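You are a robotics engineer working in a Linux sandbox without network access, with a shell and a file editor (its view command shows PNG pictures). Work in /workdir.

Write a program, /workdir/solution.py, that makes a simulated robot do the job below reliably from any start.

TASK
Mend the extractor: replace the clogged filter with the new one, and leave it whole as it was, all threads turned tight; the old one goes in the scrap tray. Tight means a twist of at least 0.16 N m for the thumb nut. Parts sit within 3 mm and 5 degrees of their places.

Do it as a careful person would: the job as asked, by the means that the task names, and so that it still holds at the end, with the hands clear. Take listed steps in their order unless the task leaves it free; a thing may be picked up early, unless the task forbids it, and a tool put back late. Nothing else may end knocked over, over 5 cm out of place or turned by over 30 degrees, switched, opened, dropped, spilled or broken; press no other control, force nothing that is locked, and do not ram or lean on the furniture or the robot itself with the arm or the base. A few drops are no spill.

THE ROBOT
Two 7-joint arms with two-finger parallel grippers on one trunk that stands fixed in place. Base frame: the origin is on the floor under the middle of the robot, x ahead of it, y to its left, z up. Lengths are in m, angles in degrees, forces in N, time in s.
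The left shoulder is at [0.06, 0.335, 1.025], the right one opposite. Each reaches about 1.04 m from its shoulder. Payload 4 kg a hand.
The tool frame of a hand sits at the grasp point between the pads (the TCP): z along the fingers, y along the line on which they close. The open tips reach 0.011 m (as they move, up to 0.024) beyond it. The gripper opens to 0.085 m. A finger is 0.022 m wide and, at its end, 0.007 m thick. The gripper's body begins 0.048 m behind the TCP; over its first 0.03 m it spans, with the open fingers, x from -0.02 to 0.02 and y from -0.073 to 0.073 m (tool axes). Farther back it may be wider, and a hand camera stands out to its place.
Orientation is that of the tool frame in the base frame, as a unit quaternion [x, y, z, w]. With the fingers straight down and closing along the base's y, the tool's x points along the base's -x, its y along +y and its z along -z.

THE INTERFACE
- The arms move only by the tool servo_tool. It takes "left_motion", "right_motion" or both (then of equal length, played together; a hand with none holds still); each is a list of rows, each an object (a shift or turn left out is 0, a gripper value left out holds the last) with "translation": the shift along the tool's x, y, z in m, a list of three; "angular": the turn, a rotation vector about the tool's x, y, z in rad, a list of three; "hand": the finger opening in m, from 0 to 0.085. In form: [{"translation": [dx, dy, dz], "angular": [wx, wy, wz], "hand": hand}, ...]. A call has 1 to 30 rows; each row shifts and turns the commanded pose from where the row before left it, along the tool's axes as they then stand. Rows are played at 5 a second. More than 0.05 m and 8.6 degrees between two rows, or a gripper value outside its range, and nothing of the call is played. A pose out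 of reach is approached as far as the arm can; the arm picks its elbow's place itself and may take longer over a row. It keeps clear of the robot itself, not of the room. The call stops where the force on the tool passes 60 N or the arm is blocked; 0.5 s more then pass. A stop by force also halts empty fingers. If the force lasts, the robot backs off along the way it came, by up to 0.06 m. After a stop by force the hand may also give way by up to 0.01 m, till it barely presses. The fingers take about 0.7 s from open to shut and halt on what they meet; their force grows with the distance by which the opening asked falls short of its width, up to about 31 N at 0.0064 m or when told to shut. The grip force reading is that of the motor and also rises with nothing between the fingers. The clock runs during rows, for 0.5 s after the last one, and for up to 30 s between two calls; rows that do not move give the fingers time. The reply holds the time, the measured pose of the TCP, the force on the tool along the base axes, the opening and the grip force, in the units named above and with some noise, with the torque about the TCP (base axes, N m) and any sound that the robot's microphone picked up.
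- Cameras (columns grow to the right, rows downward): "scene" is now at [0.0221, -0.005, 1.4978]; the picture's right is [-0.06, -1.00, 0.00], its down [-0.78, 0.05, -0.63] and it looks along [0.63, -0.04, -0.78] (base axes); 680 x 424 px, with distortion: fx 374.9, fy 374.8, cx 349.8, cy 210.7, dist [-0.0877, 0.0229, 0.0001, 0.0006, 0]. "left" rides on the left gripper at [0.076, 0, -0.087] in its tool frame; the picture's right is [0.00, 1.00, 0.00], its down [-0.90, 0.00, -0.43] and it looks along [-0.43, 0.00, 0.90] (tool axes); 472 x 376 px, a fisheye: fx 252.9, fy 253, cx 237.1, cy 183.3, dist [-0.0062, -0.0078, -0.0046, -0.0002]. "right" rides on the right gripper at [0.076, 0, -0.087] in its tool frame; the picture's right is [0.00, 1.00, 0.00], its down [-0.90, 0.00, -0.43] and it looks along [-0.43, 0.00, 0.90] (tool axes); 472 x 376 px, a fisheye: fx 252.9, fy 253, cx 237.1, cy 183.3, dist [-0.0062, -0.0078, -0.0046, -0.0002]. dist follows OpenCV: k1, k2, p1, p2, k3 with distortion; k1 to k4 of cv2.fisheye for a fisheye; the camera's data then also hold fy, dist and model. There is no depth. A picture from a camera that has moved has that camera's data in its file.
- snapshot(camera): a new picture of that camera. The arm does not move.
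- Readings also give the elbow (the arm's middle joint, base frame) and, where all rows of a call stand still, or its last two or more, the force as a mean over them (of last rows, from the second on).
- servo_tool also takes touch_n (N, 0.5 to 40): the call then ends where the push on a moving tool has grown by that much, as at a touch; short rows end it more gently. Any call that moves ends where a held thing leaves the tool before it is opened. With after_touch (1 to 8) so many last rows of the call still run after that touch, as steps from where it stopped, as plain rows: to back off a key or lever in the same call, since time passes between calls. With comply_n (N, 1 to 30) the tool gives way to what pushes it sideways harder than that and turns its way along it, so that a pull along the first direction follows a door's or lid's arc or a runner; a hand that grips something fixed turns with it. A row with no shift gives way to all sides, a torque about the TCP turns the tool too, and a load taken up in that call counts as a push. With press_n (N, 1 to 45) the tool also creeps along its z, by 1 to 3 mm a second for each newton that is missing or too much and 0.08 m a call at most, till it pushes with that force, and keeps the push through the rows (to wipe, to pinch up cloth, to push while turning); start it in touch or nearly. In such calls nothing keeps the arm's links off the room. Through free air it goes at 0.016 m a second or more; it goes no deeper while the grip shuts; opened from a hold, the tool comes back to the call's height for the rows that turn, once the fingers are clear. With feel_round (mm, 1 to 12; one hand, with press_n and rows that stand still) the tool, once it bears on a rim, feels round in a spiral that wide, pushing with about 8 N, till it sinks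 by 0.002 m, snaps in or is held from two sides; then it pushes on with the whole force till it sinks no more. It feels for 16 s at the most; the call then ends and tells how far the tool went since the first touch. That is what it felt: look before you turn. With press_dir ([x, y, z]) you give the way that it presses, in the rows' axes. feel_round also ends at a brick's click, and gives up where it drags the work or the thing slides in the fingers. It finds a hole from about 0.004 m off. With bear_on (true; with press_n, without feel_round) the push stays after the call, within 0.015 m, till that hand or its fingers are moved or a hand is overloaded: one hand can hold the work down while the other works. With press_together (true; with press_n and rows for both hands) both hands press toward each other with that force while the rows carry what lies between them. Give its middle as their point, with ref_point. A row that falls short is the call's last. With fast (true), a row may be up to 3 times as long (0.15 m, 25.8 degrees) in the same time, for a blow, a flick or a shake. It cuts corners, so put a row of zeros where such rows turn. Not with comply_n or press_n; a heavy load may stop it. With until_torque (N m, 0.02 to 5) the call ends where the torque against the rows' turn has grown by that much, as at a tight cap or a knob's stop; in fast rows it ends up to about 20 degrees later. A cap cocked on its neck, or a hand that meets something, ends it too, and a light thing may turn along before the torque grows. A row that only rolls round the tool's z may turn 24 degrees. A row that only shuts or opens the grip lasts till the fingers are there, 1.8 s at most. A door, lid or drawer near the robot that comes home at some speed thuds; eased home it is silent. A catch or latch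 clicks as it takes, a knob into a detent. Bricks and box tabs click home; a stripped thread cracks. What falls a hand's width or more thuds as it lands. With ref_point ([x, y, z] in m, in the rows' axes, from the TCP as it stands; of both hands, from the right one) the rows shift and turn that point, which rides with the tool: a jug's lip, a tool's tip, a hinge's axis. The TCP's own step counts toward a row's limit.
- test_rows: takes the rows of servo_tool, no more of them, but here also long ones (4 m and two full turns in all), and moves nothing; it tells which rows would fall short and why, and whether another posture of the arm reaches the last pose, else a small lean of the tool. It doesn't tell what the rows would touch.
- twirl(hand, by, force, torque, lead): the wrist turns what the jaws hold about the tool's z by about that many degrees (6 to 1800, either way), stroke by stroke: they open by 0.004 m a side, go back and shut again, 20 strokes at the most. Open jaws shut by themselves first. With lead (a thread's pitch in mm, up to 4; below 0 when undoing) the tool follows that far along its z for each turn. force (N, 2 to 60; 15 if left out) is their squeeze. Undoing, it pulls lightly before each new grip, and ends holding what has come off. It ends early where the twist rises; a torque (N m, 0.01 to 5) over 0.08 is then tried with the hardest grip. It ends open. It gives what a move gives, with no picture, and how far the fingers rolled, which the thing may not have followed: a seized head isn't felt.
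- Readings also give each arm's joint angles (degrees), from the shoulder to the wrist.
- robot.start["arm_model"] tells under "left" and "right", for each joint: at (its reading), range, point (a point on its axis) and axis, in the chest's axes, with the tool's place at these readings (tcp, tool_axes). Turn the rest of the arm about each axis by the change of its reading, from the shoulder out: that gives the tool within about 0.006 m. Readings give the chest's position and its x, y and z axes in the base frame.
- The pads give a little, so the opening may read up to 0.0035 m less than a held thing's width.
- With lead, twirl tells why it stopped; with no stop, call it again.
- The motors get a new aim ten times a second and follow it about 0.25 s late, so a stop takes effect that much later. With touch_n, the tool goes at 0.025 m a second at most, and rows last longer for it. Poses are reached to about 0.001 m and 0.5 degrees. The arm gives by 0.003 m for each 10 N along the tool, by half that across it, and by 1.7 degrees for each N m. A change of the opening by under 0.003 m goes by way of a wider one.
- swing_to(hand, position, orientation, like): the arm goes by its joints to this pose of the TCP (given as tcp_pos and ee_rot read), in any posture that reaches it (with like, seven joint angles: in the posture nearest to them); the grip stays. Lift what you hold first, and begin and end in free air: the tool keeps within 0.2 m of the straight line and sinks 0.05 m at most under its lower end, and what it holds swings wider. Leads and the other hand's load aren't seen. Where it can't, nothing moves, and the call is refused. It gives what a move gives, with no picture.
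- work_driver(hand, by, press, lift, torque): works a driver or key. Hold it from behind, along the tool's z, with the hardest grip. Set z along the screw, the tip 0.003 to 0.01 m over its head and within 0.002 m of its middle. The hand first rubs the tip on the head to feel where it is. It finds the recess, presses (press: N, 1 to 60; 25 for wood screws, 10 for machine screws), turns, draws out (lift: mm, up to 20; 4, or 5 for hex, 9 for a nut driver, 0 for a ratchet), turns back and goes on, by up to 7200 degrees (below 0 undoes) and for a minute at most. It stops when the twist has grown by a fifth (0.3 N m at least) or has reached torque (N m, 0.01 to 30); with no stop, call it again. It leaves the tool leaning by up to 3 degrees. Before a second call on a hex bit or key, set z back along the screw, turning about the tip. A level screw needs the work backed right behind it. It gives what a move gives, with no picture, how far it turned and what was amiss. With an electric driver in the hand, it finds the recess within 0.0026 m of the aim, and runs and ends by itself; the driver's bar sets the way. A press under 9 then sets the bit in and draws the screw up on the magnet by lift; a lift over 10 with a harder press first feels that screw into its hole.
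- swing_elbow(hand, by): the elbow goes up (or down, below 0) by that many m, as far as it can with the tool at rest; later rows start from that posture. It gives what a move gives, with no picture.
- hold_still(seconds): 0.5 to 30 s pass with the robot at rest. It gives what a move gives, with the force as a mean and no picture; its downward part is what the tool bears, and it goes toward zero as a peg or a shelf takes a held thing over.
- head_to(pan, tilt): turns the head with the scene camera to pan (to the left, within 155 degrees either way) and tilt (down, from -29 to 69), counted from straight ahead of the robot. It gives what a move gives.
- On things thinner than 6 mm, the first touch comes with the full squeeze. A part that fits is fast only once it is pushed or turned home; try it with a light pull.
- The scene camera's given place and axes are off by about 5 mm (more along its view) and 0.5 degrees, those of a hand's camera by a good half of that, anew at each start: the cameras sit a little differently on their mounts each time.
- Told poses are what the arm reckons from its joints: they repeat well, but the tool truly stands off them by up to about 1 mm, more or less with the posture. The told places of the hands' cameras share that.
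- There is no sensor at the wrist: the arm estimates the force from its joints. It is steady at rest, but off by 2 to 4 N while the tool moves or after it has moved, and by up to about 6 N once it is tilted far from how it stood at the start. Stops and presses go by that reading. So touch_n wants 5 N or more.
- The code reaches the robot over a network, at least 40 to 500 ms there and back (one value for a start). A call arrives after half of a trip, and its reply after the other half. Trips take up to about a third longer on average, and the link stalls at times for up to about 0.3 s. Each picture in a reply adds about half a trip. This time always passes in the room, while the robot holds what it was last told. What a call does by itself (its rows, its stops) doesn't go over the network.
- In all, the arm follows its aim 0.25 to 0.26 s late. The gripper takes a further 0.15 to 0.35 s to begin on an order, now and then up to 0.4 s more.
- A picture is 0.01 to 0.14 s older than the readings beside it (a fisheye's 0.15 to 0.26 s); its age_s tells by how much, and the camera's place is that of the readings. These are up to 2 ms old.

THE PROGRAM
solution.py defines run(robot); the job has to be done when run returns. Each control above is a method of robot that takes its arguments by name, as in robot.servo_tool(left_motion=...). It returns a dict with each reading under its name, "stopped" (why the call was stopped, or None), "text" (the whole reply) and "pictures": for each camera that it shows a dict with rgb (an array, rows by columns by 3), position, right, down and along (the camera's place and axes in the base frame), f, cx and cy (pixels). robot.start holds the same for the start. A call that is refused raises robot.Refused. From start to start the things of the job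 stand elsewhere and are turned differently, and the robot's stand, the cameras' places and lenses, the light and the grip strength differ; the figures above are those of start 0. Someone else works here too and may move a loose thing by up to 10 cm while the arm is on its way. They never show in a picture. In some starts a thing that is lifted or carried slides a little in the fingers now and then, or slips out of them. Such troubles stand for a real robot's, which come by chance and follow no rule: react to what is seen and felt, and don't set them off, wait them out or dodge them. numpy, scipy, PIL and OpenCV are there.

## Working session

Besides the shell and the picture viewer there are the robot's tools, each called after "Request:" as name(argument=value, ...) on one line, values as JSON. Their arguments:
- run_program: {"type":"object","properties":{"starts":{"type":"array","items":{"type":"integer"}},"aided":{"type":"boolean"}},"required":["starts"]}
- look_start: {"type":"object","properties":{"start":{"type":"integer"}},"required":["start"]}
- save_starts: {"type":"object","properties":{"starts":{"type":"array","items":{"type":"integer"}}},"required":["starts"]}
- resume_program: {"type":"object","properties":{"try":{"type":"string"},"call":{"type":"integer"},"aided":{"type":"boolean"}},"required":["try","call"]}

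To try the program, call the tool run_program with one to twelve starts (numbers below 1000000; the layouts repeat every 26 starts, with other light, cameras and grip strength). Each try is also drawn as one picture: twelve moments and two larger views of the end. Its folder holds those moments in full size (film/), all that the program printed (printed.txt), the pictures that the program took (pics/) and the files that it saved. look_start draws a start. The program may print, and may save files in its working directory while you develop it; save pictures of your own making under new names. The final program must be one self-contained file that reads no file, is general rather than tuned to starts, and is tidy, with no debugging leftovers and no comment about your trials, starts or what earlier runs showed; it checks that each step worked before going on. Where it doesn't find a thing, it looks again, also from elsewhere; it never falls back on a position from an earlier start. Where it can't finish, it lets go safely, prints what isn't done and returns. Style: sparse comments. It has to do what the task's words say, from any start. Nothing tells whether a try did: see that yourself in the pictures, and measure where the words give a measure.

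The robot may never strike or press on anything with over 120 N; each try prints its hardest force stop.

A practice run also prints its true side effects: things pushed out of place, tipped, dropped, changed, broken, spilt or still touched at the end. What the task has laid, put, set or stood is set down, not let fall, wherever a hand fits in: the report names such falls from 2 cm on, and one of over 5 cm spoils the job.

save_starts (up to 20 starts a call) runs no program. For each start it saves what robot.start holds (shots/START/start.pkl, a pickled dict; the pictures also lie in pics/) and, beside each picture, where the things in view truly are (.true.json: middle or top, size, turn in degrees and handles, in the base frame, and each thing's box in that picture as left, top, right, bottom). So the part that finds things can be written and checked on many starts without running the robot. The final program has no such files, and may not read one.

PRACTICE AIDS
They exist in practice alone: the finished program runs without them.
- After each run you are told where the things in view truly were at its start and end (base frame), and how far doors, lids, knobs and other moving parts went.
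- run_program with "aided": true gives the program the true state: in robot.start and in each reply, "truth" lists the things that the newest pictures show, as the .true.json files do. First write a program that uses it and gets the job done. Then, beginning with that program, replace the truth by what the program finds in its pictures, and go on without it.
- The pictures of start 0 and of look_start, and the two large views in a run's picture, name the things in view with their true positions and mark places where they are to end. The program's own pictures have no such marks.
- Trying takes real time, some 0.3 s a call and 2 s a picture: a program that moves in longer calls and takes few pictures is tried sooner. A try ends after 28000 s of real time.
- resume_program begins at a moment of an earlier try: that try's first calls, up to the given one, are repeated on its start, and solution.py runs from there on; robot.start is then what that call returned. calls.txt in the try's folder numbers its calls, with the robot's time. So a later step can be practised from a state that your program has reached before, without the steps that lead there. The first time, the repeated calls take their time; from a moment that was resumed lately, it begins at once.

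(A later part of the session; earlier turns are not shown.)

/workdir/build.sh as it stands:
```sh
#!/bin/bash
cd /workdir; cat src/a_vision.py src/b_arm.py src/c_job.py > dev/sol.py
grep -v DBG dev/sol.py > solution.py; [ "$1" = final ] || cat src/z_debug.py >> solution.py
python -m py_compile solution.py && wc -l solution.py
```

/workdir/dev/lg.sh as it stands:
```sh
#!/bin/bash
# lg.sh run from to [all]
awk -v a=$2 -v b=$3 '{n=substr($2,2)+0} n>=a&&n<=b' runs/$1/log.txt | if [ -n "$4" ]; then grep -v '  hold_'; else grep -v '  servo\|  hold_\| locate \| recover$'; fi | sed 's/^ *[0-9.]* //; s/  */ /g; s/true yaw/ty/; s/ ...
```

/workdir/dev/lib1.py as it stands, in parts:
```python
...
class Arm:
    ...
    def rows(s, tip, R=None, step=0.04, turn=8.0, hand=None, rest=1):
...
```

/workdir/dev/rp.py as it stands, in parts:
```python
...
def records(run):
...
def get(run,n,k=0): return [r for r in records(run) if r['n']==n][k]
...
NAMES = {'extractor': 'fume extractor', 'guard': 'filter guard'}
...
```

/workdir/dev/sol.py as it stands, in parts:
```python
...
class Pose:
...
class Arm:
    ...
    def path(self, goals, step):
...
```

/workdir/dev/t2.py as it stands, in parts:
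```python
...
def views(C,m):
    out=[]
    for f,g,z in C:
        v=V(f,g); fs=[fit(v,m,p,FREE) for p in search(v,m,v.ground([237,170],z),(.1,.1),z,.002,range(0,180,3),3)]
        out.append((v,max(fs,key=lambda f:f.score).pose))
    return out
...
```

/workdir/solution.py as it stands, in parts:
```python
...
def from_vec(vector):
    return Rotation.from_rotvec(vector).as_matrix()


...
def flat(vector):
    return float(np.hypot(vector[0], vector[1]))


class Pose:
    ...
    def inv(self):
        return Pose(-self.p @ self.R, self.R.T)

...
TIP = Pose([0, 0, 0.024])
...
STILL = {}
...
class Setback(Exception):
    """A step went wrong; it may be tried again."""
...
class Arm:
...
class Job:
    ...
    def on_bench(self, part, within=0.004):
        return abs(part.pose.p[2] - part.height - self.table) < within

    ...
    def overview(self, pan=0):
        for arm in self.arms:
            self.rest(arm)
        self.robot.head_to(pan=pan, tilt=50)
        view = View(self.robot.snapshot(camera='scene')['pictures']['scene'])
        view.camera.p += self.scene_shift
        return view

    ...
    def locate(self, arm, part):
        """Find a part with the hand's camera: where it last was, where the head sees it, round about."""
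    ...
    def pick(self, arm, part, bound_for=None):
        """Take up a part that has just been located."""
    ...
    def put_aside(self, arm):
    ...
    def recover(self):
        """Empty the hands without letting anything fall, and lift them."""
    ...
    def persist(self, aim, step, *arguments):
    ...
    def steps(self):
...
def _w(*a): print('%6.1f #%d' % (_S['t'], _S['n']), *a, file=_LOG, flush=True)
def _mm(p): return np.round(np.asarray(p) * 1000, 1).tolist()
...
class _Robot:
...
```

```bash
cd /workdir; W=200 dev/lg.sh 023_start46 195 300 all
```

```text
#195 servo r 6 [593.0, -229.8, 875.9] q3,7 -71.5 103.6 f [0.5, -0.7, -1.1] tz -0.2 gap 0.0079 29.7 
#196 servo r 11 [543.1, -4.2, 876.5] q3,7 -58.9 30.5 f [0.7, -0.8, -2.0] tz 0.06 gap 0.0079 28.4 
#198 sight extractor [647.7, -5.1, 817.7] y89.9 t0.0 ['0.88/0.63'] others ['0.77', '0.70'] 12 ERR [-0.3, -0.1, -0.3] ty -90.0 tilt 0
#198 pleats True [0.32 0.71 0.05] max 0.71 [543.3, -16.6, 864.5] y90.2 t0.4 ERR [0.3, -11.6, -0.5] ty -90.0 tilt 0
#199 servo r 8 [647.2, 6.9, 863.9] q3,7 -56.6 44.3 f [1.1, 1.0, -1.0] tz 0.15 gap 0.0079 28.4 
#201 pleats True [0.25 0.8 0.09] max 0.80 [647.1, -5.1, 852.2] y90.1 t0.2 ERR [0.1, -12.1, -0.8] ty -90.0 tilt 0
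#202 servo r 3 [647.9, 7.3, 861.4] q3,7 -56.4 43.9 f [1.2, -0.9, -1.2] tz 0.03 gap 0.0079 29.4 
#203 servo r 21 {'touch_n': 6} [648.2, 7.4, 851.1] q3,7 -56.0 43.7 f [1.5, -0.3, -1.0] tz -0.18 gap 0.0 23.2 row 6 : the held thing left the tool 
#204 !! fit_onto Setback('the new filter slipped out of the fingers')
#204 recover
#205 servo r 1 [648.2, 7.5, 851.0] q3,7 -56.0 43.7 f [1.5, 0.1, -0.8] tz -0.14 gap 0.0139 0.1 
#206 servo r 3 [648.1, 7.6, 876.7] q3,7 -56.1 44.6 f [1.8, 0.3, -0.3] tz -0.09 gap 0.0139 0.0 
#206 locate right new filter
#207 servo r 2 [647.8, -14.9, 875.9] q3,7 -57.4 45.7 f [1.1, 0.6, -1.4] tz 0.05 gap 0.0852 0.1 
#209 sight extractor [647.7, -5.4, 818.0] y89.9 t0.0 ['0.74/0.85'] others ['0.60', '0.60'] 12 ERR [-0.3, -0.4, -0.0] ty -90.0 tilt 0
#209 sight new filter [647.7, -5.4, 804.0] y89.9 t0.0 [] others [] 1 ERR [-0.3, -7.4, -14.0] ty -91.0 tilt 13
#209 pick right new filter [647.7, -5.4, 804.0] y89.9 t0.0
#210 servo r 2 [648.5, -4.9, 875.3] q3,7 -55.7 44.4 f [0.1, 0.3, 0.3] tz -0.28 gap 0.03 0.0 
#211 servo r 6 {'touch_n': 12} [646.8, -5.5, 825.3] q3,7 -54.1 43.4 f [1.1, -0.1, 0.0] tz -0.07 gap 0.03 0.1 
#213 sight extractor [647.7, -5.3, 817.9] y89.9 t0.0 ['0.73/0.66'] others ['0.64', '0.58'] 12 ERR [-0.3, -0.3, -0.1] ty -90.0 tilt 0
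#213 sight new filter [647.7, -5.3, 803.9] y89.9 t0.0 [] others [] 1 ERR [-0.3, -7.3, -14.1] ty -91.0 tilt 13
#214 servo r 2 [648.0, -5.2, 825.4] q3,7 -56.2 43.5 f [1.2, -1.6, -0.2] tz 0.02 gap 0.03 0.0 
#215 servo r 3 [648.1, -5.7, 825.5] q3,7 -55.9 43.2 f [0.5, -1.2, -0.8] tz -0.07 gap 0.03 0.1 
#216 servo r 3 [646.8, -4.8, 825.6] q3,7 -55.8 43.0 f [1.0, -0.8, 0.2] tz -0.03 gap 0.03 0.0 
#217 servo r 3 [648.6, -5.1, 825.5] q3,7 -55.7 42.7 f [0.3, 0.6, -0.6] tz -0.1 gap 0.03 0.1 
#218 servo r 9 {'touch_n': 7} [648.0, -5.5, 814.3] q3,7 -55.1 42.5 f [0.9, -1.7, 0.8] tz -0.08 gap 0.03 0.1 row 8 : touch 
#219 servo r 4 {'touch_n': 7} [648.4, -5.2, 814.4] q3,7 -55.0 42.6 f [0.6, -1.7, 0.7] tz -0.01 gap 0.03 0.2 row 4 : touch 
#219 !! pick Setback('the fingers do not get down beside the new filter')
#219 recover
#220 servo r 1 [648.3, -5.2, 814.4] q3,7 -54.9 42.6 f [0.6, -0.9, -0.3] tz -0.02 gap 0.0379 0.0 
#221 servo r 5 [648.2, -5.6, 875.8] q3,7 -55.5 44.6 f [1.4, -0.7, -0.8] tz 0.01 gap 0.0379 0.0 
#221 locate right new filter
#222 servo r 2 [647.5, -24.2, 875.7] q3,7 -56.9 45.8 f [1.8, -0.3, -1.3] tz -0.01 gap 0.0847 0.1 
#224 sight extractor [647.6, -5.1, 817.8] y90.0 t0.0 ['0.70/0.87'] others ['0.62', '0.62'] 12 ERR [-0.4, -0.1, -0.2] ty -90.0 tilt 0
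#224 sight new filter [647.6, -5.1, 803.8] y90.0 t0.0 [] others [] 1 ERR [-0.4, -8.1, -14.2] ty -90.0 tilt 14
#224 pick right new filter [647.6, -5.1, 803.8] y90.0 t0.0
#225 servo r 2 [647.3, -5.1, 875.6] q3,7 -55.0 45.2 f [-0.1, -0.1, -0.9] tz 0.03 gap 0.0305 0.1 
#226 servo r 7 {'touch_n': 12} [648.1, -5.6, 825.2] q3,7 -55.1 43.5 f [0.9, 0.4, 1.0] tz 0.0 gap 0.03 0.1 
#228 sight extractor [647.8, -5.1, 818.0] y89.9 t0.0 ['0.72/0.65'] others ['0.66', '0.61'] 12 ERR [-0.2, -0.1, 0.0] ty -90.0 tilt 0
#228 sight new filter [648.0, 3.0, 816.3] y89.9 t14.2 ['0.57/0.80'] others ['0.66', '0.66'] 134 ERR [-0.0, -0.0, -1.7] ty -90.0 tilt 14
#229 servo r 4 [647.7, -5.2, 875.9] q3,7 -55.5 45.4 f [1.1, 0.4, -1.4] tz 0.19 gap 0.0305 0.1 
#230 servo r 3 [649.1, -3.1, 875.2] q3,7 -63.8 47.3 f [1.5, 0.2, -1.7] tz 0.16 gap 0.03 0.1 
#231 servo r 5 {'touch_n': 12} [647.4, -2.2, 837.7] q3,7 -62.4 47.9 f [2.3, -0.5, -1.1] tz 0.0 gap 0.0305 0.0 
#233 sight extractor [647.9, -5.2, 817.9] y89.9 t0.0 ['0.65/0.61'] others ['0.61', '0.60'] 12 ERR [-0.1, -0.2, -0.1] ty -90.0 tilt 0
#233 sight new filter [648.1, 3.7, 814.4] y-180.0 t13.4 ['0.56/0.71'] others ['0.59', '0.58'] 134 ERR [0.1, 0.7, -3.6] ty -90.0 tilt 14
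#234 servo r 3 [647.5, -1.8, 875.6] q3,7 -63.1 48.4 f [0.5, -0.3, -2.3] tz 0.0 gap 0.0305 0.0 
#235 servo r 15 [648.4, -1.3, 875.4] q3,7 -38.4 -42.8 f [0.3, -0.4, -1.1] tz -0.09 gap 0.0305 0.0 
#236 servo r 6 {'touch_n': 12} [648.3, -1.7, 835.9] q3,7 -36.6 -43.5 f [1.0, -0.7, -0.6] tz -0.12 gap 0.0305 0.0 
#237 servo r 9 {'touch_n': 7} [648.7, 0.3, 829.5] q3,7 -36.3 -43.2 f [0.9, -0.9, -0.5] tz -0.11 gap 0.03 0.0 row 6 : touch 
#238 servo r 1 [648.3, 0.2, 830.1] q3,7 -36.3 -43.3 f [1.2, -0.6, -0.1] tz -0.08 gap 0.0 18.9 
#239 servo r 1 [648.3, 0.7, 830.5] q3,7 -36.3 -43.3 f [1.7, -0.7, 1.5] tz 0.01 gap 0.0276 0.1 
#239 !! pick Setback('the fingers did not close on the new filter')
#239 recover
#240 servo r 1 [648.1, -0.7, 829.4] q3,7 -36.3 -43.3 f [0.6, -0.2, -0.3] tz -0.08 gap 0.0377 0.2 
#241 servo r 4 [648.1, 0.1, 875.7] q3,7 -37.1 -42.1 f [1.4, -1.5, -2.0] tz -0.05 gap 0.0377 0.0 
#241 locate right new filter
#242 servo r 14 [648.2, -13.2, 875.2] q3,7 -54.9 46.4 f [0.7, -0.2, -1.0] tz -0.08 gap 0.0852 0.2 
#244 sight extractor [647.6, -5.2, 817.8] y89.9 t0.0 ['0.70/0.85'] others ['0.52', '0.50'] 12 ERR [-0.4, -0.2, -0.2] ty -90.0 tilt 0
#244 sight new filter [647.6, -5.2, 803.8] y89.9 t0.0 [] others [] 1 ERR [-1.4, -1.2, -13.2] ty -90.0 tilt 12
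#244 pick right new filter [647.6, -5.2, 803.8] y89.9 t0.0
#245 servo r 2 [648.2, -4.7, 876.2] q3,7 -53.4 45.5 f [-0.1, -0.6, -0.3] tz 0.02 gap 0.03 0.0 
#246 servo r 7 {'touch_n': 12} [647.2, -5.8, 825.0] q3,7 -51.8 44.2 f [0.8, -2.2, 0.4] tz -0.04 gap 0.03 0.2 
#248 sight extractor [647.8, -5.4, 818.1] y89.8 t0.0 ['0.69/0.65'] others ['0.66', '0.64'] 12 ERR [-0.2, -0.3, 0.1] ty -90.0 tilt 0
#248 sight new filter [647.8, -5.4, 804.1] y89.8 t0.0 [] others [] 1 ERR [-1.2, -1.4, -12.9] ty -90.0 tilt 12
#249 servo r 2 [647.1, -5.1, 825.5] q3,7 -51.8 44.6 f [1.4, -1.7, -0.5] tz -0.1 gap 0.03 0.0 
#250 servo r 3 [648.4, -5.5, 825.8] q3,7 -51.8 44.8 f [1.1, -1.0, -2.0] tz 0.09 gap 0.03 0.1 
#251 servo r 3 [647.7, -5.5, 825.5] q3,7 -51.7 44.3 f [0.5, -0.7, -1.2] tz 0.1 gap 0.03 0.1 
#252 servo r 9 {'touch_n': 7} [647.9, -5.5, 814.9] q3,7 -51.2 44.3 f [1.5, -1.0, 1.5] tz -0.05 gap 0.0305 0.1 row 8 : touch 
#253 servo r 5 {'touch_n': 7} [648.1, -5.1, 814.9] q3,7 -51.0 44.4 f [0.9, -1.9, 0.1] tz -0.1 gap 0.0305 0.0 row 5 : touch 
#253 !! pick Setback('the fingers do not get down beside the new filter')
#253 recover
#254 servo r 1 [648.1, -5.1, 814.9] q3,7 -51.0 44.4 f [1.6, -1.6, -1.2] tz -0.14 gap 0.0384 0.1 
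#255 servo r 5 [648.1, -5.2, 875.3] q3,7 -51.5 46.2 f [0.2, -0.7, -0.7] tz 0.02 gap 0.0384 0.0 
#255 locate right new filter
#256 servo r 2 [647.7, -24.5, 875.8] q3,7 -52.9 47.1 f [-0.3, 0.1, -0.8] tz -0.09 gap 0.0847 0.0 
#258 sight extractor [647.5, -5.3, 817.9] y90.0 t0.0 ['0.72/0.87'] others ['0.57', '0.57'] 12 ERR [-0.4, -0.3, -0.1] ty -90.0 tilt 0
#258 sight new filter [647.5, -5.3, 803.9] y90.0 t0.0 [] others [] 1 ERR [-1.5, -1.3, -13.1] ty -90.0 tilt 12
#258 pick right new filter [647.5, -5.3, 803.9] y90.0 t0.0
#259 servo r 2 [647.9, -5.2, 876.4] q3,7 -51.0 46.8 f [1.2, -0.2, -0.5] tz 0.01 gap 0.03 0.0 
#260 servo r 7 {'touch_n': 12} [647.3, -5.4, 824.8] q3,7 -51.4 44.8 f [1.5, -1.0, 0.9] tz -0.04 gap 0.03 0.0 
#262 sight extractor [647.9, -5.2, 818.0] y89.9 t0.0 ['0.70/0.65'] others ['0.59', '0.59'] 12 ERR [-0.1, -0.2, 0.0] ty -90.0 tilt 0
#262 sight new filter [648.5, -3.6, 812.6] y89.4 t13.3 ['0.60/0.74'] others ['0.71', '0.71'] 283 ERR [-0.5, 0.4, -4.4] ty -90.0 tilt 12
#263 servo r 4 [647.3, -5.5, 876.0] q3,7 -51.8 46.4 f [1.9, -0.3, -1.6] tz 0.23 gap 0.03 0.1 
#264 servo r 3 [646.5, -8.5, 876.0] q3,7 -56.9 44.4 f [1.4, 0.9, -1.8] tz 0.07 gap 0.03 0.1 
#265 servo r 6 {'touch_n': 12} [646.2, -8.0, 833.2] q3,7 -55.7 42.8 f [0.8, -1.7, -1.4] tz 0.13 gap 0.03 0.0 
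#267 sight extractor [647.6, -28.3, 817.8] y89.9 t0.0 ['0.78/0.52'] others ['0.71', '0.71'] 12 ERR [-0.4, -23.3, -0.2] ty -90.0 tilt 0
#267 sight new filter [648.9, -2.5, 810.3] y89.0 t15.7 ['0.63/0.74'] others ['0.66', '0.65'] 146 ERR [-0.1, 1.5, -6.7] ty -90.0 tilt 12
#268 servo r 2 [646.4, -7.7, 831.3] q3,7 -56.0 42.7 f [2.1, -1.5, -2.1] tz 0.08 gap 0.03 0.0 
#269 servo r 3 [646.2, -7.3, 831.0] q3,7 -55.5 41.7 f [1.1, -0.1, -2.0] tz 0.06 gap 0.03 0.0 
#270 servo r 3 [645.3, -8.1, 830.7] q3,7 -55.9 42.4 f [1.8, -0.5, -1.6] tz 0.05 gap 0.03 0.0 
#271 servo r 3 [646.3, -6.6, 830.8] q3,7 -55.9 42.5 f [0.5, -0.1, -1.6] tz 0.09 gap 0.03 0.0 
#272 servo r 9 {'touch_n': 7} [648.7, -4.9, 818.5] q3,7 -54.5 41.7 f [1.1, -1.3, -1.1] tz 0.12 gap 0.03 0.1 row 9 : touch 
#273 servo r 1 [648.4, -5.0, 819.5] q3,7 -54.6 41.9 f [1.6, -0.5, -0.4] tz 0.18 gap 0.0089 29.2 
#273 take_up right new filter
#274 servo r 9 {'touch_n': 12} [649.4, -5.2, 848.4] q3,7 -55.7 42.5 f [1.7, -0.9, -2.7] tz 0.21 gap 0.0084 28.5 
#276 hold new filter change [-0.1, 1.1, -1.2] [-0.0, -1.4, 0.0] 0.66 31 [651.4, -3.3, 840.1] y88.8 t14.7 ERR [2.4, 0.7, -5.9] ty -90.0 tilt 14
#276 set_down right [739.8, -394.9, 751.8] y90.0 t0.0 
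#276 hover right [739.8, -394.9, 751.8] y90.0 t0.0 
#277 servo r 3 [649.0, -5.6, 875.9] q3,7 -56.8 43.3 f [2.0, -1.0, -2.0] tz 0.02 gap 0.0079 29.0 
#278 servo r 22 [737.7, -395.3, 794.7] q3,7 -53.5 84.2 f [1.5, 0.3, -1.0] tz -0.02 gap 0.0079 28.5 
#280 hold new filter change [-1.4, -1.1, 0.5] [0.0, -1.3, 0.1] 0.89 1 [737.5, -396.0, 785.6] y89.8 t1.3 ERR [0.5, -0.0, -0.4] ty -90.0 tilt 1
#281 servo r 2 [739.7, -394.2, 781.1] q3,7 -53.8 84.4 f [0.8, -1.2, -1.4] tz 0.05 gap 0.0079 29.3 
#282 servo r 11 {'touch_n': 6} [740.4, -394.0, 761.0] q3,7 -53.1 84.4 f [0.7, 0.2, -0.4] tz 0.02 gap 0.0079 28.9 row 11 : touch 
#283 release right
#284 servo r 1 [740.5, -393.9, 761.0] q3,7 -53.1 84.4 f [0.1, 0.5, -0.4] tz 0.05 gap 0.0221 0.0 
#285 servo r 7 [740.6, -393.9, 875.3] q3,7 -52.9 87.2 f [1.0, -0.7, -1.1] tz -0.1 gap 0.0221 0.0 
#285 locate right new filter
#286 servo r 3 [739.9, -429.1, 876.2] q3,7 -52.1 92.1 f [1.0, -0.5, -1.2] tz -0.01 gap 0.0852 0.0 
#288 sight extractor None [] others ['0.00', '0.00'] 12 
#288 sight new filter [740.0, -394.4, 751.9] y89.9 t0.0 ['0.78/1.00'] others ['0.62', '0.57'] 12 ERR [0.0, 0.6, -0.1] ty -90.0 tilt 0
#288 pick right new filter [647.5, -5.3, 803.9] y90.0 t0.0
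#289 servo r 2 [740.0, -394.7, 875.6] q3,7 -51.0 86.6 f [0.5, -1.3, -0.6] tz -0.12 gap 0.0305 0.1 
#290 servo r 12 {'touch_n': 12} [739.8, -395.4, 772.6] q3,7 -51.2 83.7 f [1.0, -1.6, -0.5] tz -0.28 gap 0.0305 0.1 
#292 sight new filter [740.4, -394.6, 752.0] y89.9 t0.0 ['0.83/0.74'] others ['0.66', '0.58'] 12 ERR [0.4, 0.4, 0.0] ty -90.0 tilt 0
#293 servo r 2 [740.8, -394.0, 773.8] q3,7 -51.2 84.3 f [1.2, -0.8, -1.4] tz -0.2 gap 0.0305 0.0 
#294 servo r 3 [740.9, -395.0, 773.8] q3,7 -51.1 83.9 f [1.4, -0.3, -0.9] tz -0.11 gap 0.0305 0.0 
#295 servo r 3 [740.0, -394.5, 772.7] q3,7 -51.1 83.9 f [0.7, -0.8, -0.5] tz -0.14 gap 0.0305 0.0 
#296 servo r 9 {'touch_n': 7} [740.1, -394.8, 755.2] q3,7 -50.6 83.8 f [0.7, 0.5, -1.3] tz -0.12 gap 0.0305 0.0 
#297 servo r 1 [740.0, -394.7, 755.1] q3,7 -50.6 83.8 f [0.6, 0.3, -0.7] tz -0.14 gap 0.0079 28.8 
#297 take_up right new filter
#298 servo r 9 {'touch_n': 12} [740.2, -394.4, 785.8] q3,7 -50.7 84.3 f [1.5, -0.5, -2.6] tz -0.05 gap 0.0079 28.8 
#300 hold new filter change [-0.1, 0.1, 0.2] [0.0, -0.1, -0.1] 0.89 1 [740.2, -394.4, 782.2] y90.0 t0.1 ERR [0.2, 0.6, -0.8] ty -90.0 tilt 0
#300 fit_onto right extractor 
#300 locate right extractor
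```

View /workdir/runs/023_start46/film.png

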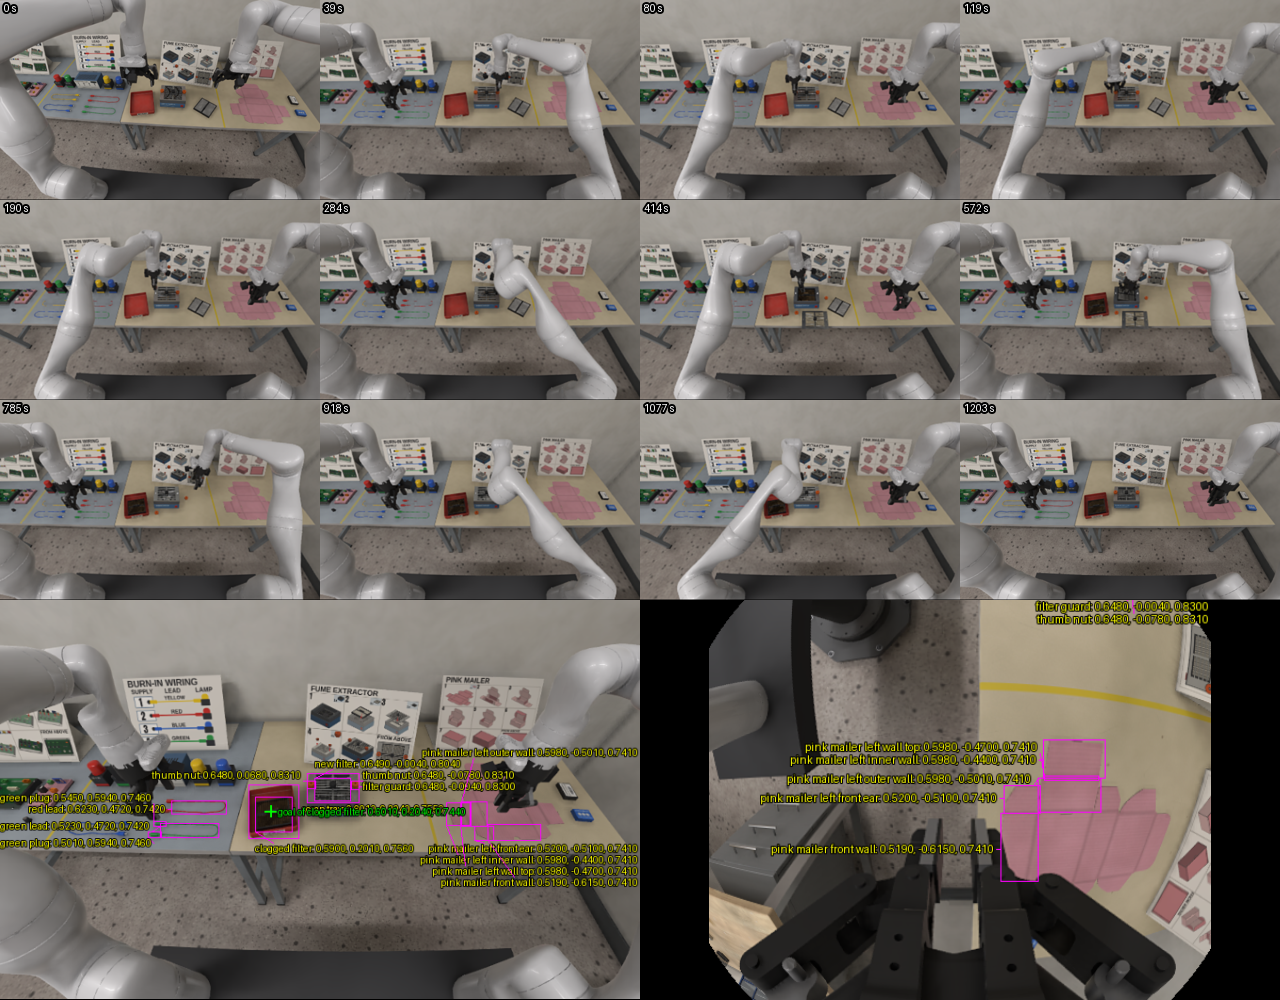

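```bash
cd /workdir; cat dev/t42.py; cat dev/t35.py; python dev/t42.py 4 023_start46:209,213,228,233,244,248,262,267
```

```text
import sys; sys.path[:0]=['dev']
from rp import *
ims=[]
for a in sys.argv[2:]:
    run,ns=a.split(':'); R=records(run)
    for n in map(int,ns.split(',')):
        r=min(R,key=lambda r:abs(r['n']-n)); im=cv2.imread(r['file'])
        if im.shape[1]>500: im=cv2.resize(im,(472,294))
        cv2.putText(im,f"{run[9:]} {r['n']}",(5,20),0,0.6,(0,255,0),2); ims.append(im)
mont(ims,int(sys.argv[1]))
import sys; sys.path[:0]=['dev']
from rp import *
import time
from multiprocessing import Pool
cv2.setNumThreads(1)
def one(run):
    out=[]; R=[r for r in records(run) if 'got' in r]; n=0; E=[]
    for i,r in enumerate(R):
        if r['part']=='extractor' and i+1<len(R) and R[i+1]['n']==r['n'] and 'filter' in R[i+1]['part']: continue
        if ONLY and r['part'] not in ONLY: continue
        T=true(r,near=r['got'][0] if r['got'] else r['last'][0] if r['last'] else None); v=view(r)
        j,part=job(r); t=time.time(); p=j.sight(v,part,*r['args']); t=time.time()-t; n+=1
        f=lambda p:None if p is None else np.round((p-(T.p if T else 0))*1000).astype(int).tolist()
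        if p and r['got'] and v.fisheye: E.append(np.abs(p.p-r['got'][0])*1000)
        was,now=f(r['got'] and r['got'][0]),f(p and p.p)
        lim=4 if v.fisheye else 25
        if (was is None)!=(now is None) or (now and max(map(abs,now))>lim) or (was and max(map(abs,was))>lim):
            out.append(' '.join(map(str,(run,r['n'],r['part'],'' if v.fisheye else 'scene',r['args'][2:],'fell'*part.fell,'was',was,'now',now,p and 'tilt %.0f'%p.tilt,'%.1fs'%t))))
    return out+[f'{run} {n} checked; change max {np.round(np.max(E,0),1)} mean {np.round(np.mean(E,0),2)}']
ONLY=[x for x in sys.argv[1].split(',') if x]
with Pool(2) as P:
    for o in P.imap(one,sys.argv[2:]): print('\n'.join(o),flush=True)
```

View /workdir/dev/m.png

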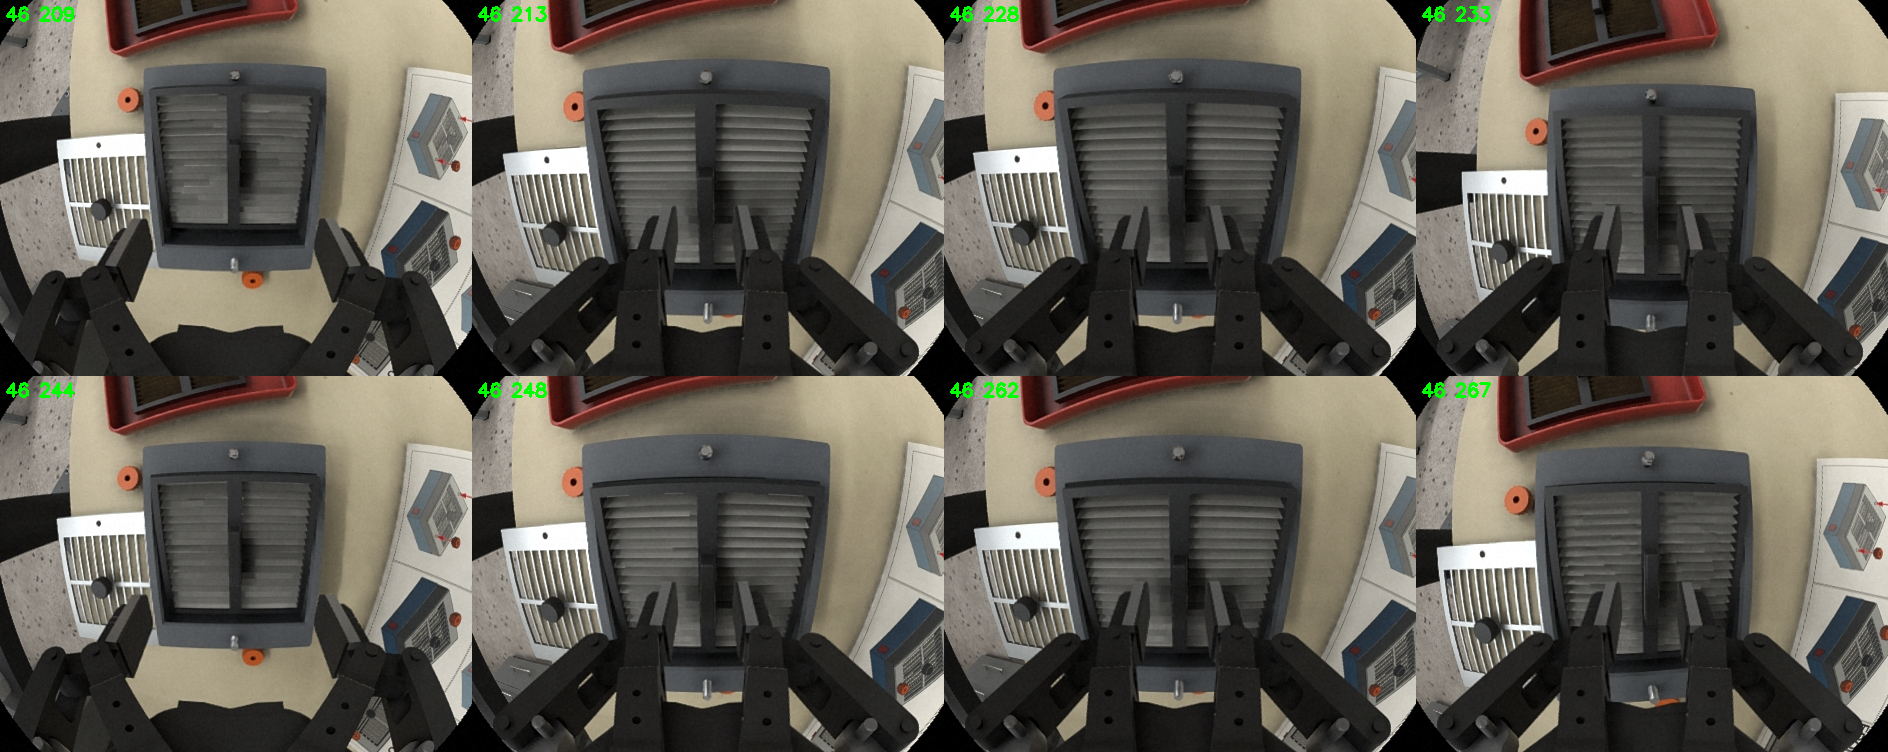

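```bash
cd /workdir; cat dev/rp.py; ls runs | sed 's/_start.*//' | uniq -c | tr '\n' ' '; cat dev/z_drop.py
```

```text
import sys,pickle,glob,os; sys.path[:0]=['dev']
import sol
from sol import *
from t1 import draw,mont,fmt
from top import load
def records(run):
    d=glob.glob(f'runs/{run}')[0]
    snaps=[int(l.split()[0]) for l in open(d+'/calls.txt') if l.strip().endswith('snapshot')]
    pics=[f for f in sorted(glob.glob(d+'/pics/*.png')) if not os.path.basename(f).startswith('000')]
    m=dict(zip(snaps,pics)); out=[]
    with open(d+'/views.pkl','rb') as f:
        while True:
            try: r=pickle.load(f)
            except EOFError: break
            r['file']=m[max(k for k in m if k<=r['n'])]; out.append(r)
    return out
def view(r,gap=None):
    v=View(load(r['file'])); v.camera=Pose(r['p'],r['R'])
    if 'open' in r: v.open=np.float32(np.unpackbits(r['open']).reshape(v.open.shape))
    elif gap: v=v.without_fingers(gap)
    return v
def get(run,n,k=0): return [r for r in records(run) if r['n']==n][k]
def crop(v,model,pose,sc=4,h=45):
    im=draw(v,model,pose,sc); c=(v.project(pose.p)*sc).astype(int); h*=sc
    im=cv2.copyMakeBorder(im,h,h,h,h,0); return im[c[1]:c[1]+2*h,c[0]:c[0]+2*h]
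class Fake:
    Refused=RuntimeError
    start=pickle.load(open('shots/0/start.pkl','rb'))
NAMES = {'extractor': 'fume extractor', 'guard': 'filter guard'}
TOP = {'extractor': 0.031, 'guard': -0.008, 'clogged filter': 0.0, 'new filter': 0.0, 'thumb nut': 0.009, 'scrap tray': 0.015}
def true(r,name=None,near=None):
    name=name or r['part']
    T=[t for t in r.get('truth') or [] if t['name']==NAMES.get(name,name)]
    if not T: return None
    t=min(T,key=lambda t:0 if near is None else flat(near-t['centre']))
    return Pose(t['centre']+TOP[name]*UP,rot('z',t['yaw']+90*(name=='scrap tray')))
def job(r):
    j=Job(Fake); j.table=r['table']
    for q,(pose,fell,on) in zip(j.parts,r['parts']):
        q.pose=pose and Pose(*pose); q.fell=fell
        if on is not None: q.on_stud=on
    return j,j.parts[r['index']]
      1 003       1 004       1 005       1 006       1 007       1 008       1 009       4 010       1 011       3 012       4 013      12 014      12 015       1 016       1 017       1 018       1 019       3 020       4 021       4 022      12 023 

def _drops(robot):
    job = Job(robot); rng = np.random.default_rng(int(1e4 * sum(robot.start['left_tcp_pos'])) + SEED)
    steps = job.steps()
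    for aim, *step in steps:
        job.persist(aim, *step)
        if aim.startswith('calibrate') and job.level_felt and sum(a.view is not None for a in job.arms) == 2: break
    job.nuts.sort(key=lambda nut: -nut.pose.p[1])
    nuts = list(job.nuts[::rng.choice([-1, 1])]); nut = nuts.pop()
    job.guard_spot = next(job.free_spots(job.right, job.guard), None)
    job.persist('off', job.take_nut_off, nut)
    for k in range(DROPS):
        arm = job.nearest_arm(job.stud(nut))
        try:
            job.pick(arm, nut)
            where = rng.choice(['wall', 'wall', 'guard', 'edge', 'tray'] if arm is job.left else ['wall', 'wall', 'guard', 'edge'])
            h = job.housing.pose.p
            xy = {'tray': job.tray.pose.p + rng.uniform(-0.06, 0.06, 3), 'wall': h + ([-0.095, arm.sign * rng.uniform(0, 0.07), 0] if arm is job.left else [rng.uniform(-0.06, 0.06), -0.112, 0]), 'guard': h + rng.uniform(-0.05, 0.05, 3), 'edge': job.stud(nut) + rng.uniform(-0.03, 0.03, 3)}[where]
            lean = rng.uniform(-15, 25); z = job.carry - 0.02 * (where in ('wall', 'tray'))
            job.travel(arm, arm.drawn_in(Pose([*xy[:2], z], down(arm.yaw, lean))))
        except Setback as e:
            print('prep', e); job.recover(); job.persist('find', lambda: job.find_nut(nut) or True); continue
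        nut.pose, nut.fell, arm.load = arm.tip @ arm.held, True, None
        at = nut.pose.p; arm.play([{'hand': 0.04}, STILL, STILL, STILL, STILL, STILL, STILL, STILL, STILL, STILL]); job.recover()
        job.overview(); other = job.nuts[nut is job.nuts[0]]
        T = [t for t in _S['truth'] if t['name'] == 'thumb nut' and flat(t['centre'] - other.pose.p) > 0.012]
        msg = 'DROP %d %s lean %d from %s -> %s' % (k, where, lean, _mm(at - h), [(_mm(t['centre'] - h), t.get('tilt')) for t in T])
        print(msg); _w(msg); t0 = _S['t']
        ok = False
        for _ in range(3):
            try: job.find_nut(nut); ok = True; break
            except (Setback, robot.Refused) as e: print('  trouble', e); job.recover()
        T = [t for t in _S['truth'] if t['name'] == 'thumb nut' and flat(t['centre'] - nut.pose.p) < 0.02]
        print('  ', ok, nut.on_stud, '%d s' % (_S['t'] - t0), [(_mm(t['centre'] - h), t.get('tilt')) for t in T], flush=True)
        if not ok and T: break
        if not ok or nut.on_stud or _S['t'] > 1500:
            if not nuts or _S['t'] > 1500: break
            nut = nuts.pop(); job.persist('off', job.take_nut_off, nut)
    job.recover()
SEED, DROPS = 2, 6
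def run(robot):
    try: _drops(_Robot(robot))
    except Exception: _w(traceback.format_exc()); raise
```

```bash
cd /workdir; grep -H "slipped\|Not done" runs/*/printed.txt | sed 's/runs.//; s/.printed.txt:/ /' | cut -c1-150; cat > dev/t51.py <<'E'
import sys; sys.path[:0]=['dev']
from rp import *
for d in sorted(glob.glob('runs/*')):
    run=d[5:]
    if not os.path.exists(d+'/views.pkl') or not os.path.exists(d+'/calls.txt'): continue
    try: R=records(run)
    except Exception as e: continue
    for r in R:
        if 'parts' in r and r['part'] in ('new filter','clogged filter','guard') and r['parts'][r['index']][1]:
            T=[t for t in r.get('truth') or [] if t['name']==NAMES.get(r['part'],r['part'])]
            h=r['parts'][0][0][0]
            print(run,r['n'],r['part'],[(np.round((np.array(t['centre'])-h)*1000).astype(int).tolist(),t.get('tilt'),t['yaw']) for t in T], r['got'] and (np.round((r['got'][0]-h)*1000).astype(int).tolist(), round(Pose(*r['got']).tilt)))
E
python dev/t51.py
```

```text
011_start0 Not done: could not put the clogged filter in the scrap tray; the later steps are left undone too.
012_start0 Not done: could not fit the new filter; the later steps are left undone too.
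012_start16 Not done: could not take off the left thumb nut; the later steps are left undone too.
012_start3 Not done: could not take off the left thumb nut; the later steps are left undone too.
013_start0 Not done: could not fit the new filter; the later steps are left undone too.
013_start22 Not done: could not fit the new filter; the later steps are left undone too.
014_start11 Trying to take off the right thumb nut: the thumb nut slipped out of the fingers
014_start2 Trying to put the clogged filter in the scrap tray: the clogged filter slipped out of the fingers
014_start9 Trying to take off the guard: the guard slipped out of the fingers
015_start12 Trying to take off the left thumb nut: the thumb nut slipped out of the fingers
015_start12 Not done: could not fit and tighten the left thumb nut; the later steps are left undone too.
015_start19 Trying to fit the new filter: the new filter slipped out of the fingers
015_start21 Trying to fit and tighten the right thumb nut: the thumb nut slipped out of the fingers
015_start21 Not done: could not fit and tighten the right thumb nut; the later steps are left undone too.
015_start24 Trying to fit the guard: the guard slipped out of the fingers
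020_start21 prep the thumb nut slipped out of the fingers
021_start12   trouble the thumb nut slipped out of the fingers
021_start15   trouble the thumb nut slipped out of the fingers
023_start21 Trying to fit the new filter: the new filter slipped out of the fingers
023_start43 Trying to fit the guard: the guard slipped out of the fingers
023_start46 Trying to fit the new filter: the new filter slipped out of the fingers
014_start2 162 clogged filter [([-131, 147, -50], 17, -91.0)] None
014_start2 165 clogged filter [([-131, 147, -50], 17, -91.0)] ([-119, 148, -63], 0)
014_start2 168 clogged filter [([-131, 147, -50], 17, -91.0)] ([-129, 141, -50], 17)
014_start2 174 clogged filter [([-131, 147, -50], 17, -91.0)] ([-128, 147, -56], 10)
014_start2 178 clogged filter [([-131, 147, -50], 17, -91.0)] ([-127, 147, -66], 0)
014_start2 182 clogged filter [([-130, 146, -50], 17, -91.0)] ([-124, 146, -63], 0)
014_start2 190 clogged filter [([-127, 147, -49], 18, -91.0)] ([-125, 147, -50], 18)
014_start2 196 clogged filter [([-127, 147, -49], 18, -91.0)] ([-122, 147, -61], 0)
014_start2 200 clogged filter [([-127, 147, -49], 18, -91.0)] ([-121, 147, -63], 0)
014_start2 207 clogged filter [([-126, 147, -49], 18, -90.0)] ([-125, 147, -49], 18)
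014_start2 213 clogged filter [([-126, 147, -49], 18, -90.0)] ([-121, 147, -60], 0)
014_start2 217 clogged filter [([-126, 147, -49], 18, -90.0)] None
014_start2 222 clogged filter [([-126, 147, -49], 18, -90.0)] ([-124, 147, -50], 18)
014_start2 228 clogged filter [([-126, 147, -49], 18, -90.0)] ([-123, 148, -55], 11)
014_start2 232 clogged filter [([-126, 147, -49], 18, -90.0)] ([-121, 147, -65], 0)
014_start2 236 clogged filter [([-125, 147, -50], 18, -90.0)] None
014_start2 241 clogged filter [([-124, 146, -50], 17, -90.0)] ([-123, 146, -49], 18)
014_start2 247 clogged filter [([-124, 146, -50], 17, -90.0)] ([-121, 147, -55], 11)
014_start2 251 clogged filter [([-124, 146, -50], 17, -90.0)] ([-120, 147, -66], 0)
014_start2 255 clogged filter [([-124, 146, -50], 17, -90.0)] None
014_start2 260 clogged filter [([-121, 146, -50], 18, -90.0)] ([-119, 146, -49], 17)
014_start2 266 clogged filter [([-121, 146, -50], 18, -90.0)] ([-118, 146, -55], 11)
014_start2 270 clogged filter [([-121, 146, -50], 18, -90.0)] ([-117, 146, -65], 0)
014_start2 274 clogged filter [([-120, 146, -50], 18, -90.0)] ([-119, 146, -48], 12)
014_start9 133 guard [([0, 0, 12], 0, -90.0)] ([1, 0, 4], 0)
014_start9 136 guard [([0, 0, 12], 0, -90.0)] ([1, 0, 4], 0)
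015_start19 195 new filter [([-46, -268, -65], 0, 63.0)] ([-49, -267, -67], 0)
015_start19 198 new filter [([-46, -268, -65], 0, 63.0)] ([-48, -267, -66], 0)
015_start24 225 guard [([-156, -102, -66], 0, -90.0)] ([-156, -102, -73], 0)
015_start24 228 guard [([-156, -102, -66], 0, -90.0)] ([-156, -102, -73], 0)
023_start21 203 new filter [([-35, -221, -66], 0, -32.0)] ([-35, -222, -67], 0)
023_start21 207 new filter [([-35, -221, -66], 0, -32.0)] ([-35, -222, -66], 0)
023_start43 221 guard [([-150, -191, -66], 0, -90.0)] ([-149, -190, -72], 0)
023_start43 225 guard [([-150, -191, -66], 0, -90.0)] ([-149, -191, -73], 0)
023_start46 209 new filter [([0, 7, 0], 13, -91.0)] ([0, 0, -14], 0)
023_start46 213 new filter [([0, 7, 0], 13, -91.0)] ([0, 0, -14], 0)
023_start46 224 new filter [([0, 8, 0], 14, -90.0)] ([0, 0, -14], 0)
023_start46 228 new filter [([0, 8, 0], 14, -90.0)] ([0, 8, -1], 14)
023_start46 233 new filter [([0, 8, 0], 14, -90.0)] ([1, 9, -3], 13)
023_start46 244 new filter [([1, 1, -1], 12, -90.0)] ([0, 0, -14], 0)
023_start46 248 new filter [([1, 1, -1], 12, -90.0)] ([0, 0, -14], 0)
023_start46 258 new filter [([1, 1, -1], 12, -90.0)] ([0, 0, -14], 0)
023_start46 262 new filter [([1, 1, -1], 12, -90.0)] ([1, 2, -5], 13)
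023_start46 267 new filter [([1, 1, -1], 12, -90.0)] ([1, 3, -8], 16)
```

```bash
cd /workdir; cat > dev/z_drop2.py <<'E'

_D = {'left': 0, 'rng': None, 'job': None}
_play0 = Arm.play
def _play(s, rows, **until):
    job, rng = _D['job'], _D['rng']
    if s.load and s.load not in job.nuts and _D['left'] > 0 and len(rows) > 3 and 'press_n' not in until:
        ends = [s.tip @ TIP.inv()]
        for row in rows: ends.append(ends[-1] @ Pose(row.get('translation', [0, 0, 0]), from_vec(row.get('angular', [0, 0, 0]))))
        near = [k for k, e in enumerate(ends) if 1 < k < len(rows) and (flat(e.p - job.housing.pose.p) < 0.11 or (s.load is job.old and flat(e.p - job.tray.pose.p) < 0.13))]
        if near and rng.random() < _D['p']:
            k = rng.choice(near); _D['left'] -= 1
            if _play0(s, rows[:k], **until): return True
            part, s.load = s.load, None
            part.pose, part.fell = s.tip @ s.held, True
            _play0(s, [{'hand': s.width + 0.012}] + [STILL] * 4)
            msg = '  DROP %s from %s at #%d' % (part.name, _mm(part.pose.p - job.housing.pose.p), _S['n']); print(msg); _w(msg)
            raise Setback('dropped')
        _D['p'] += 0.12 * bool(near)
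    return _play0(s, rows, **until)
Arm.play = _play
def _drops(robot):
    job = _D['job'] = Job(robot); _D['rng'] = np.random.default_rng(int(1e4 * sum(robot.start['left_tcp_pos'])) + SEED)
    for aim, *step in job.steps():
        if aim == 'take off the guard': break
        job.persist(aim, *step)
    def pull():
        job.locate(job.right, job.new)
        if job.on_bench(job.new): return True
        job.pick(job.right, job.new); job.put_aside(job.right); return False
    plan = [('guard off', job.take_guard_off, 1), ('old', job.scrap_old_filter, 2), ('new', job.fit_new_filter, 1)]
    plan += [('pull', pull, 0), ('new', job.fit_new_filter, 1)] * 3 + [('guard on', job.fit_guard, 2)]
    for aim, step, n in plan:
        _D['left'], _D['p'], t0 = n, 0.25, _S['t']
        ok = job.persist(aim, step)
        print('   ', ok, '%d s' % (_S['t'] - t0), flush=True)
        if not ok or _S['t'] > 2500: break
    _D['left'] = 0; job.recover(); job.overview()
SEED = 1
def run(robot):
    try: _drops(_Robot(robot))
    except Exception: _w(traceback.format_exc()); raise
E
./build.sh; cat dev/z_drop2.py >> solution.py; python -m py_compile solution.py
```

```text
1657 solution.py
```

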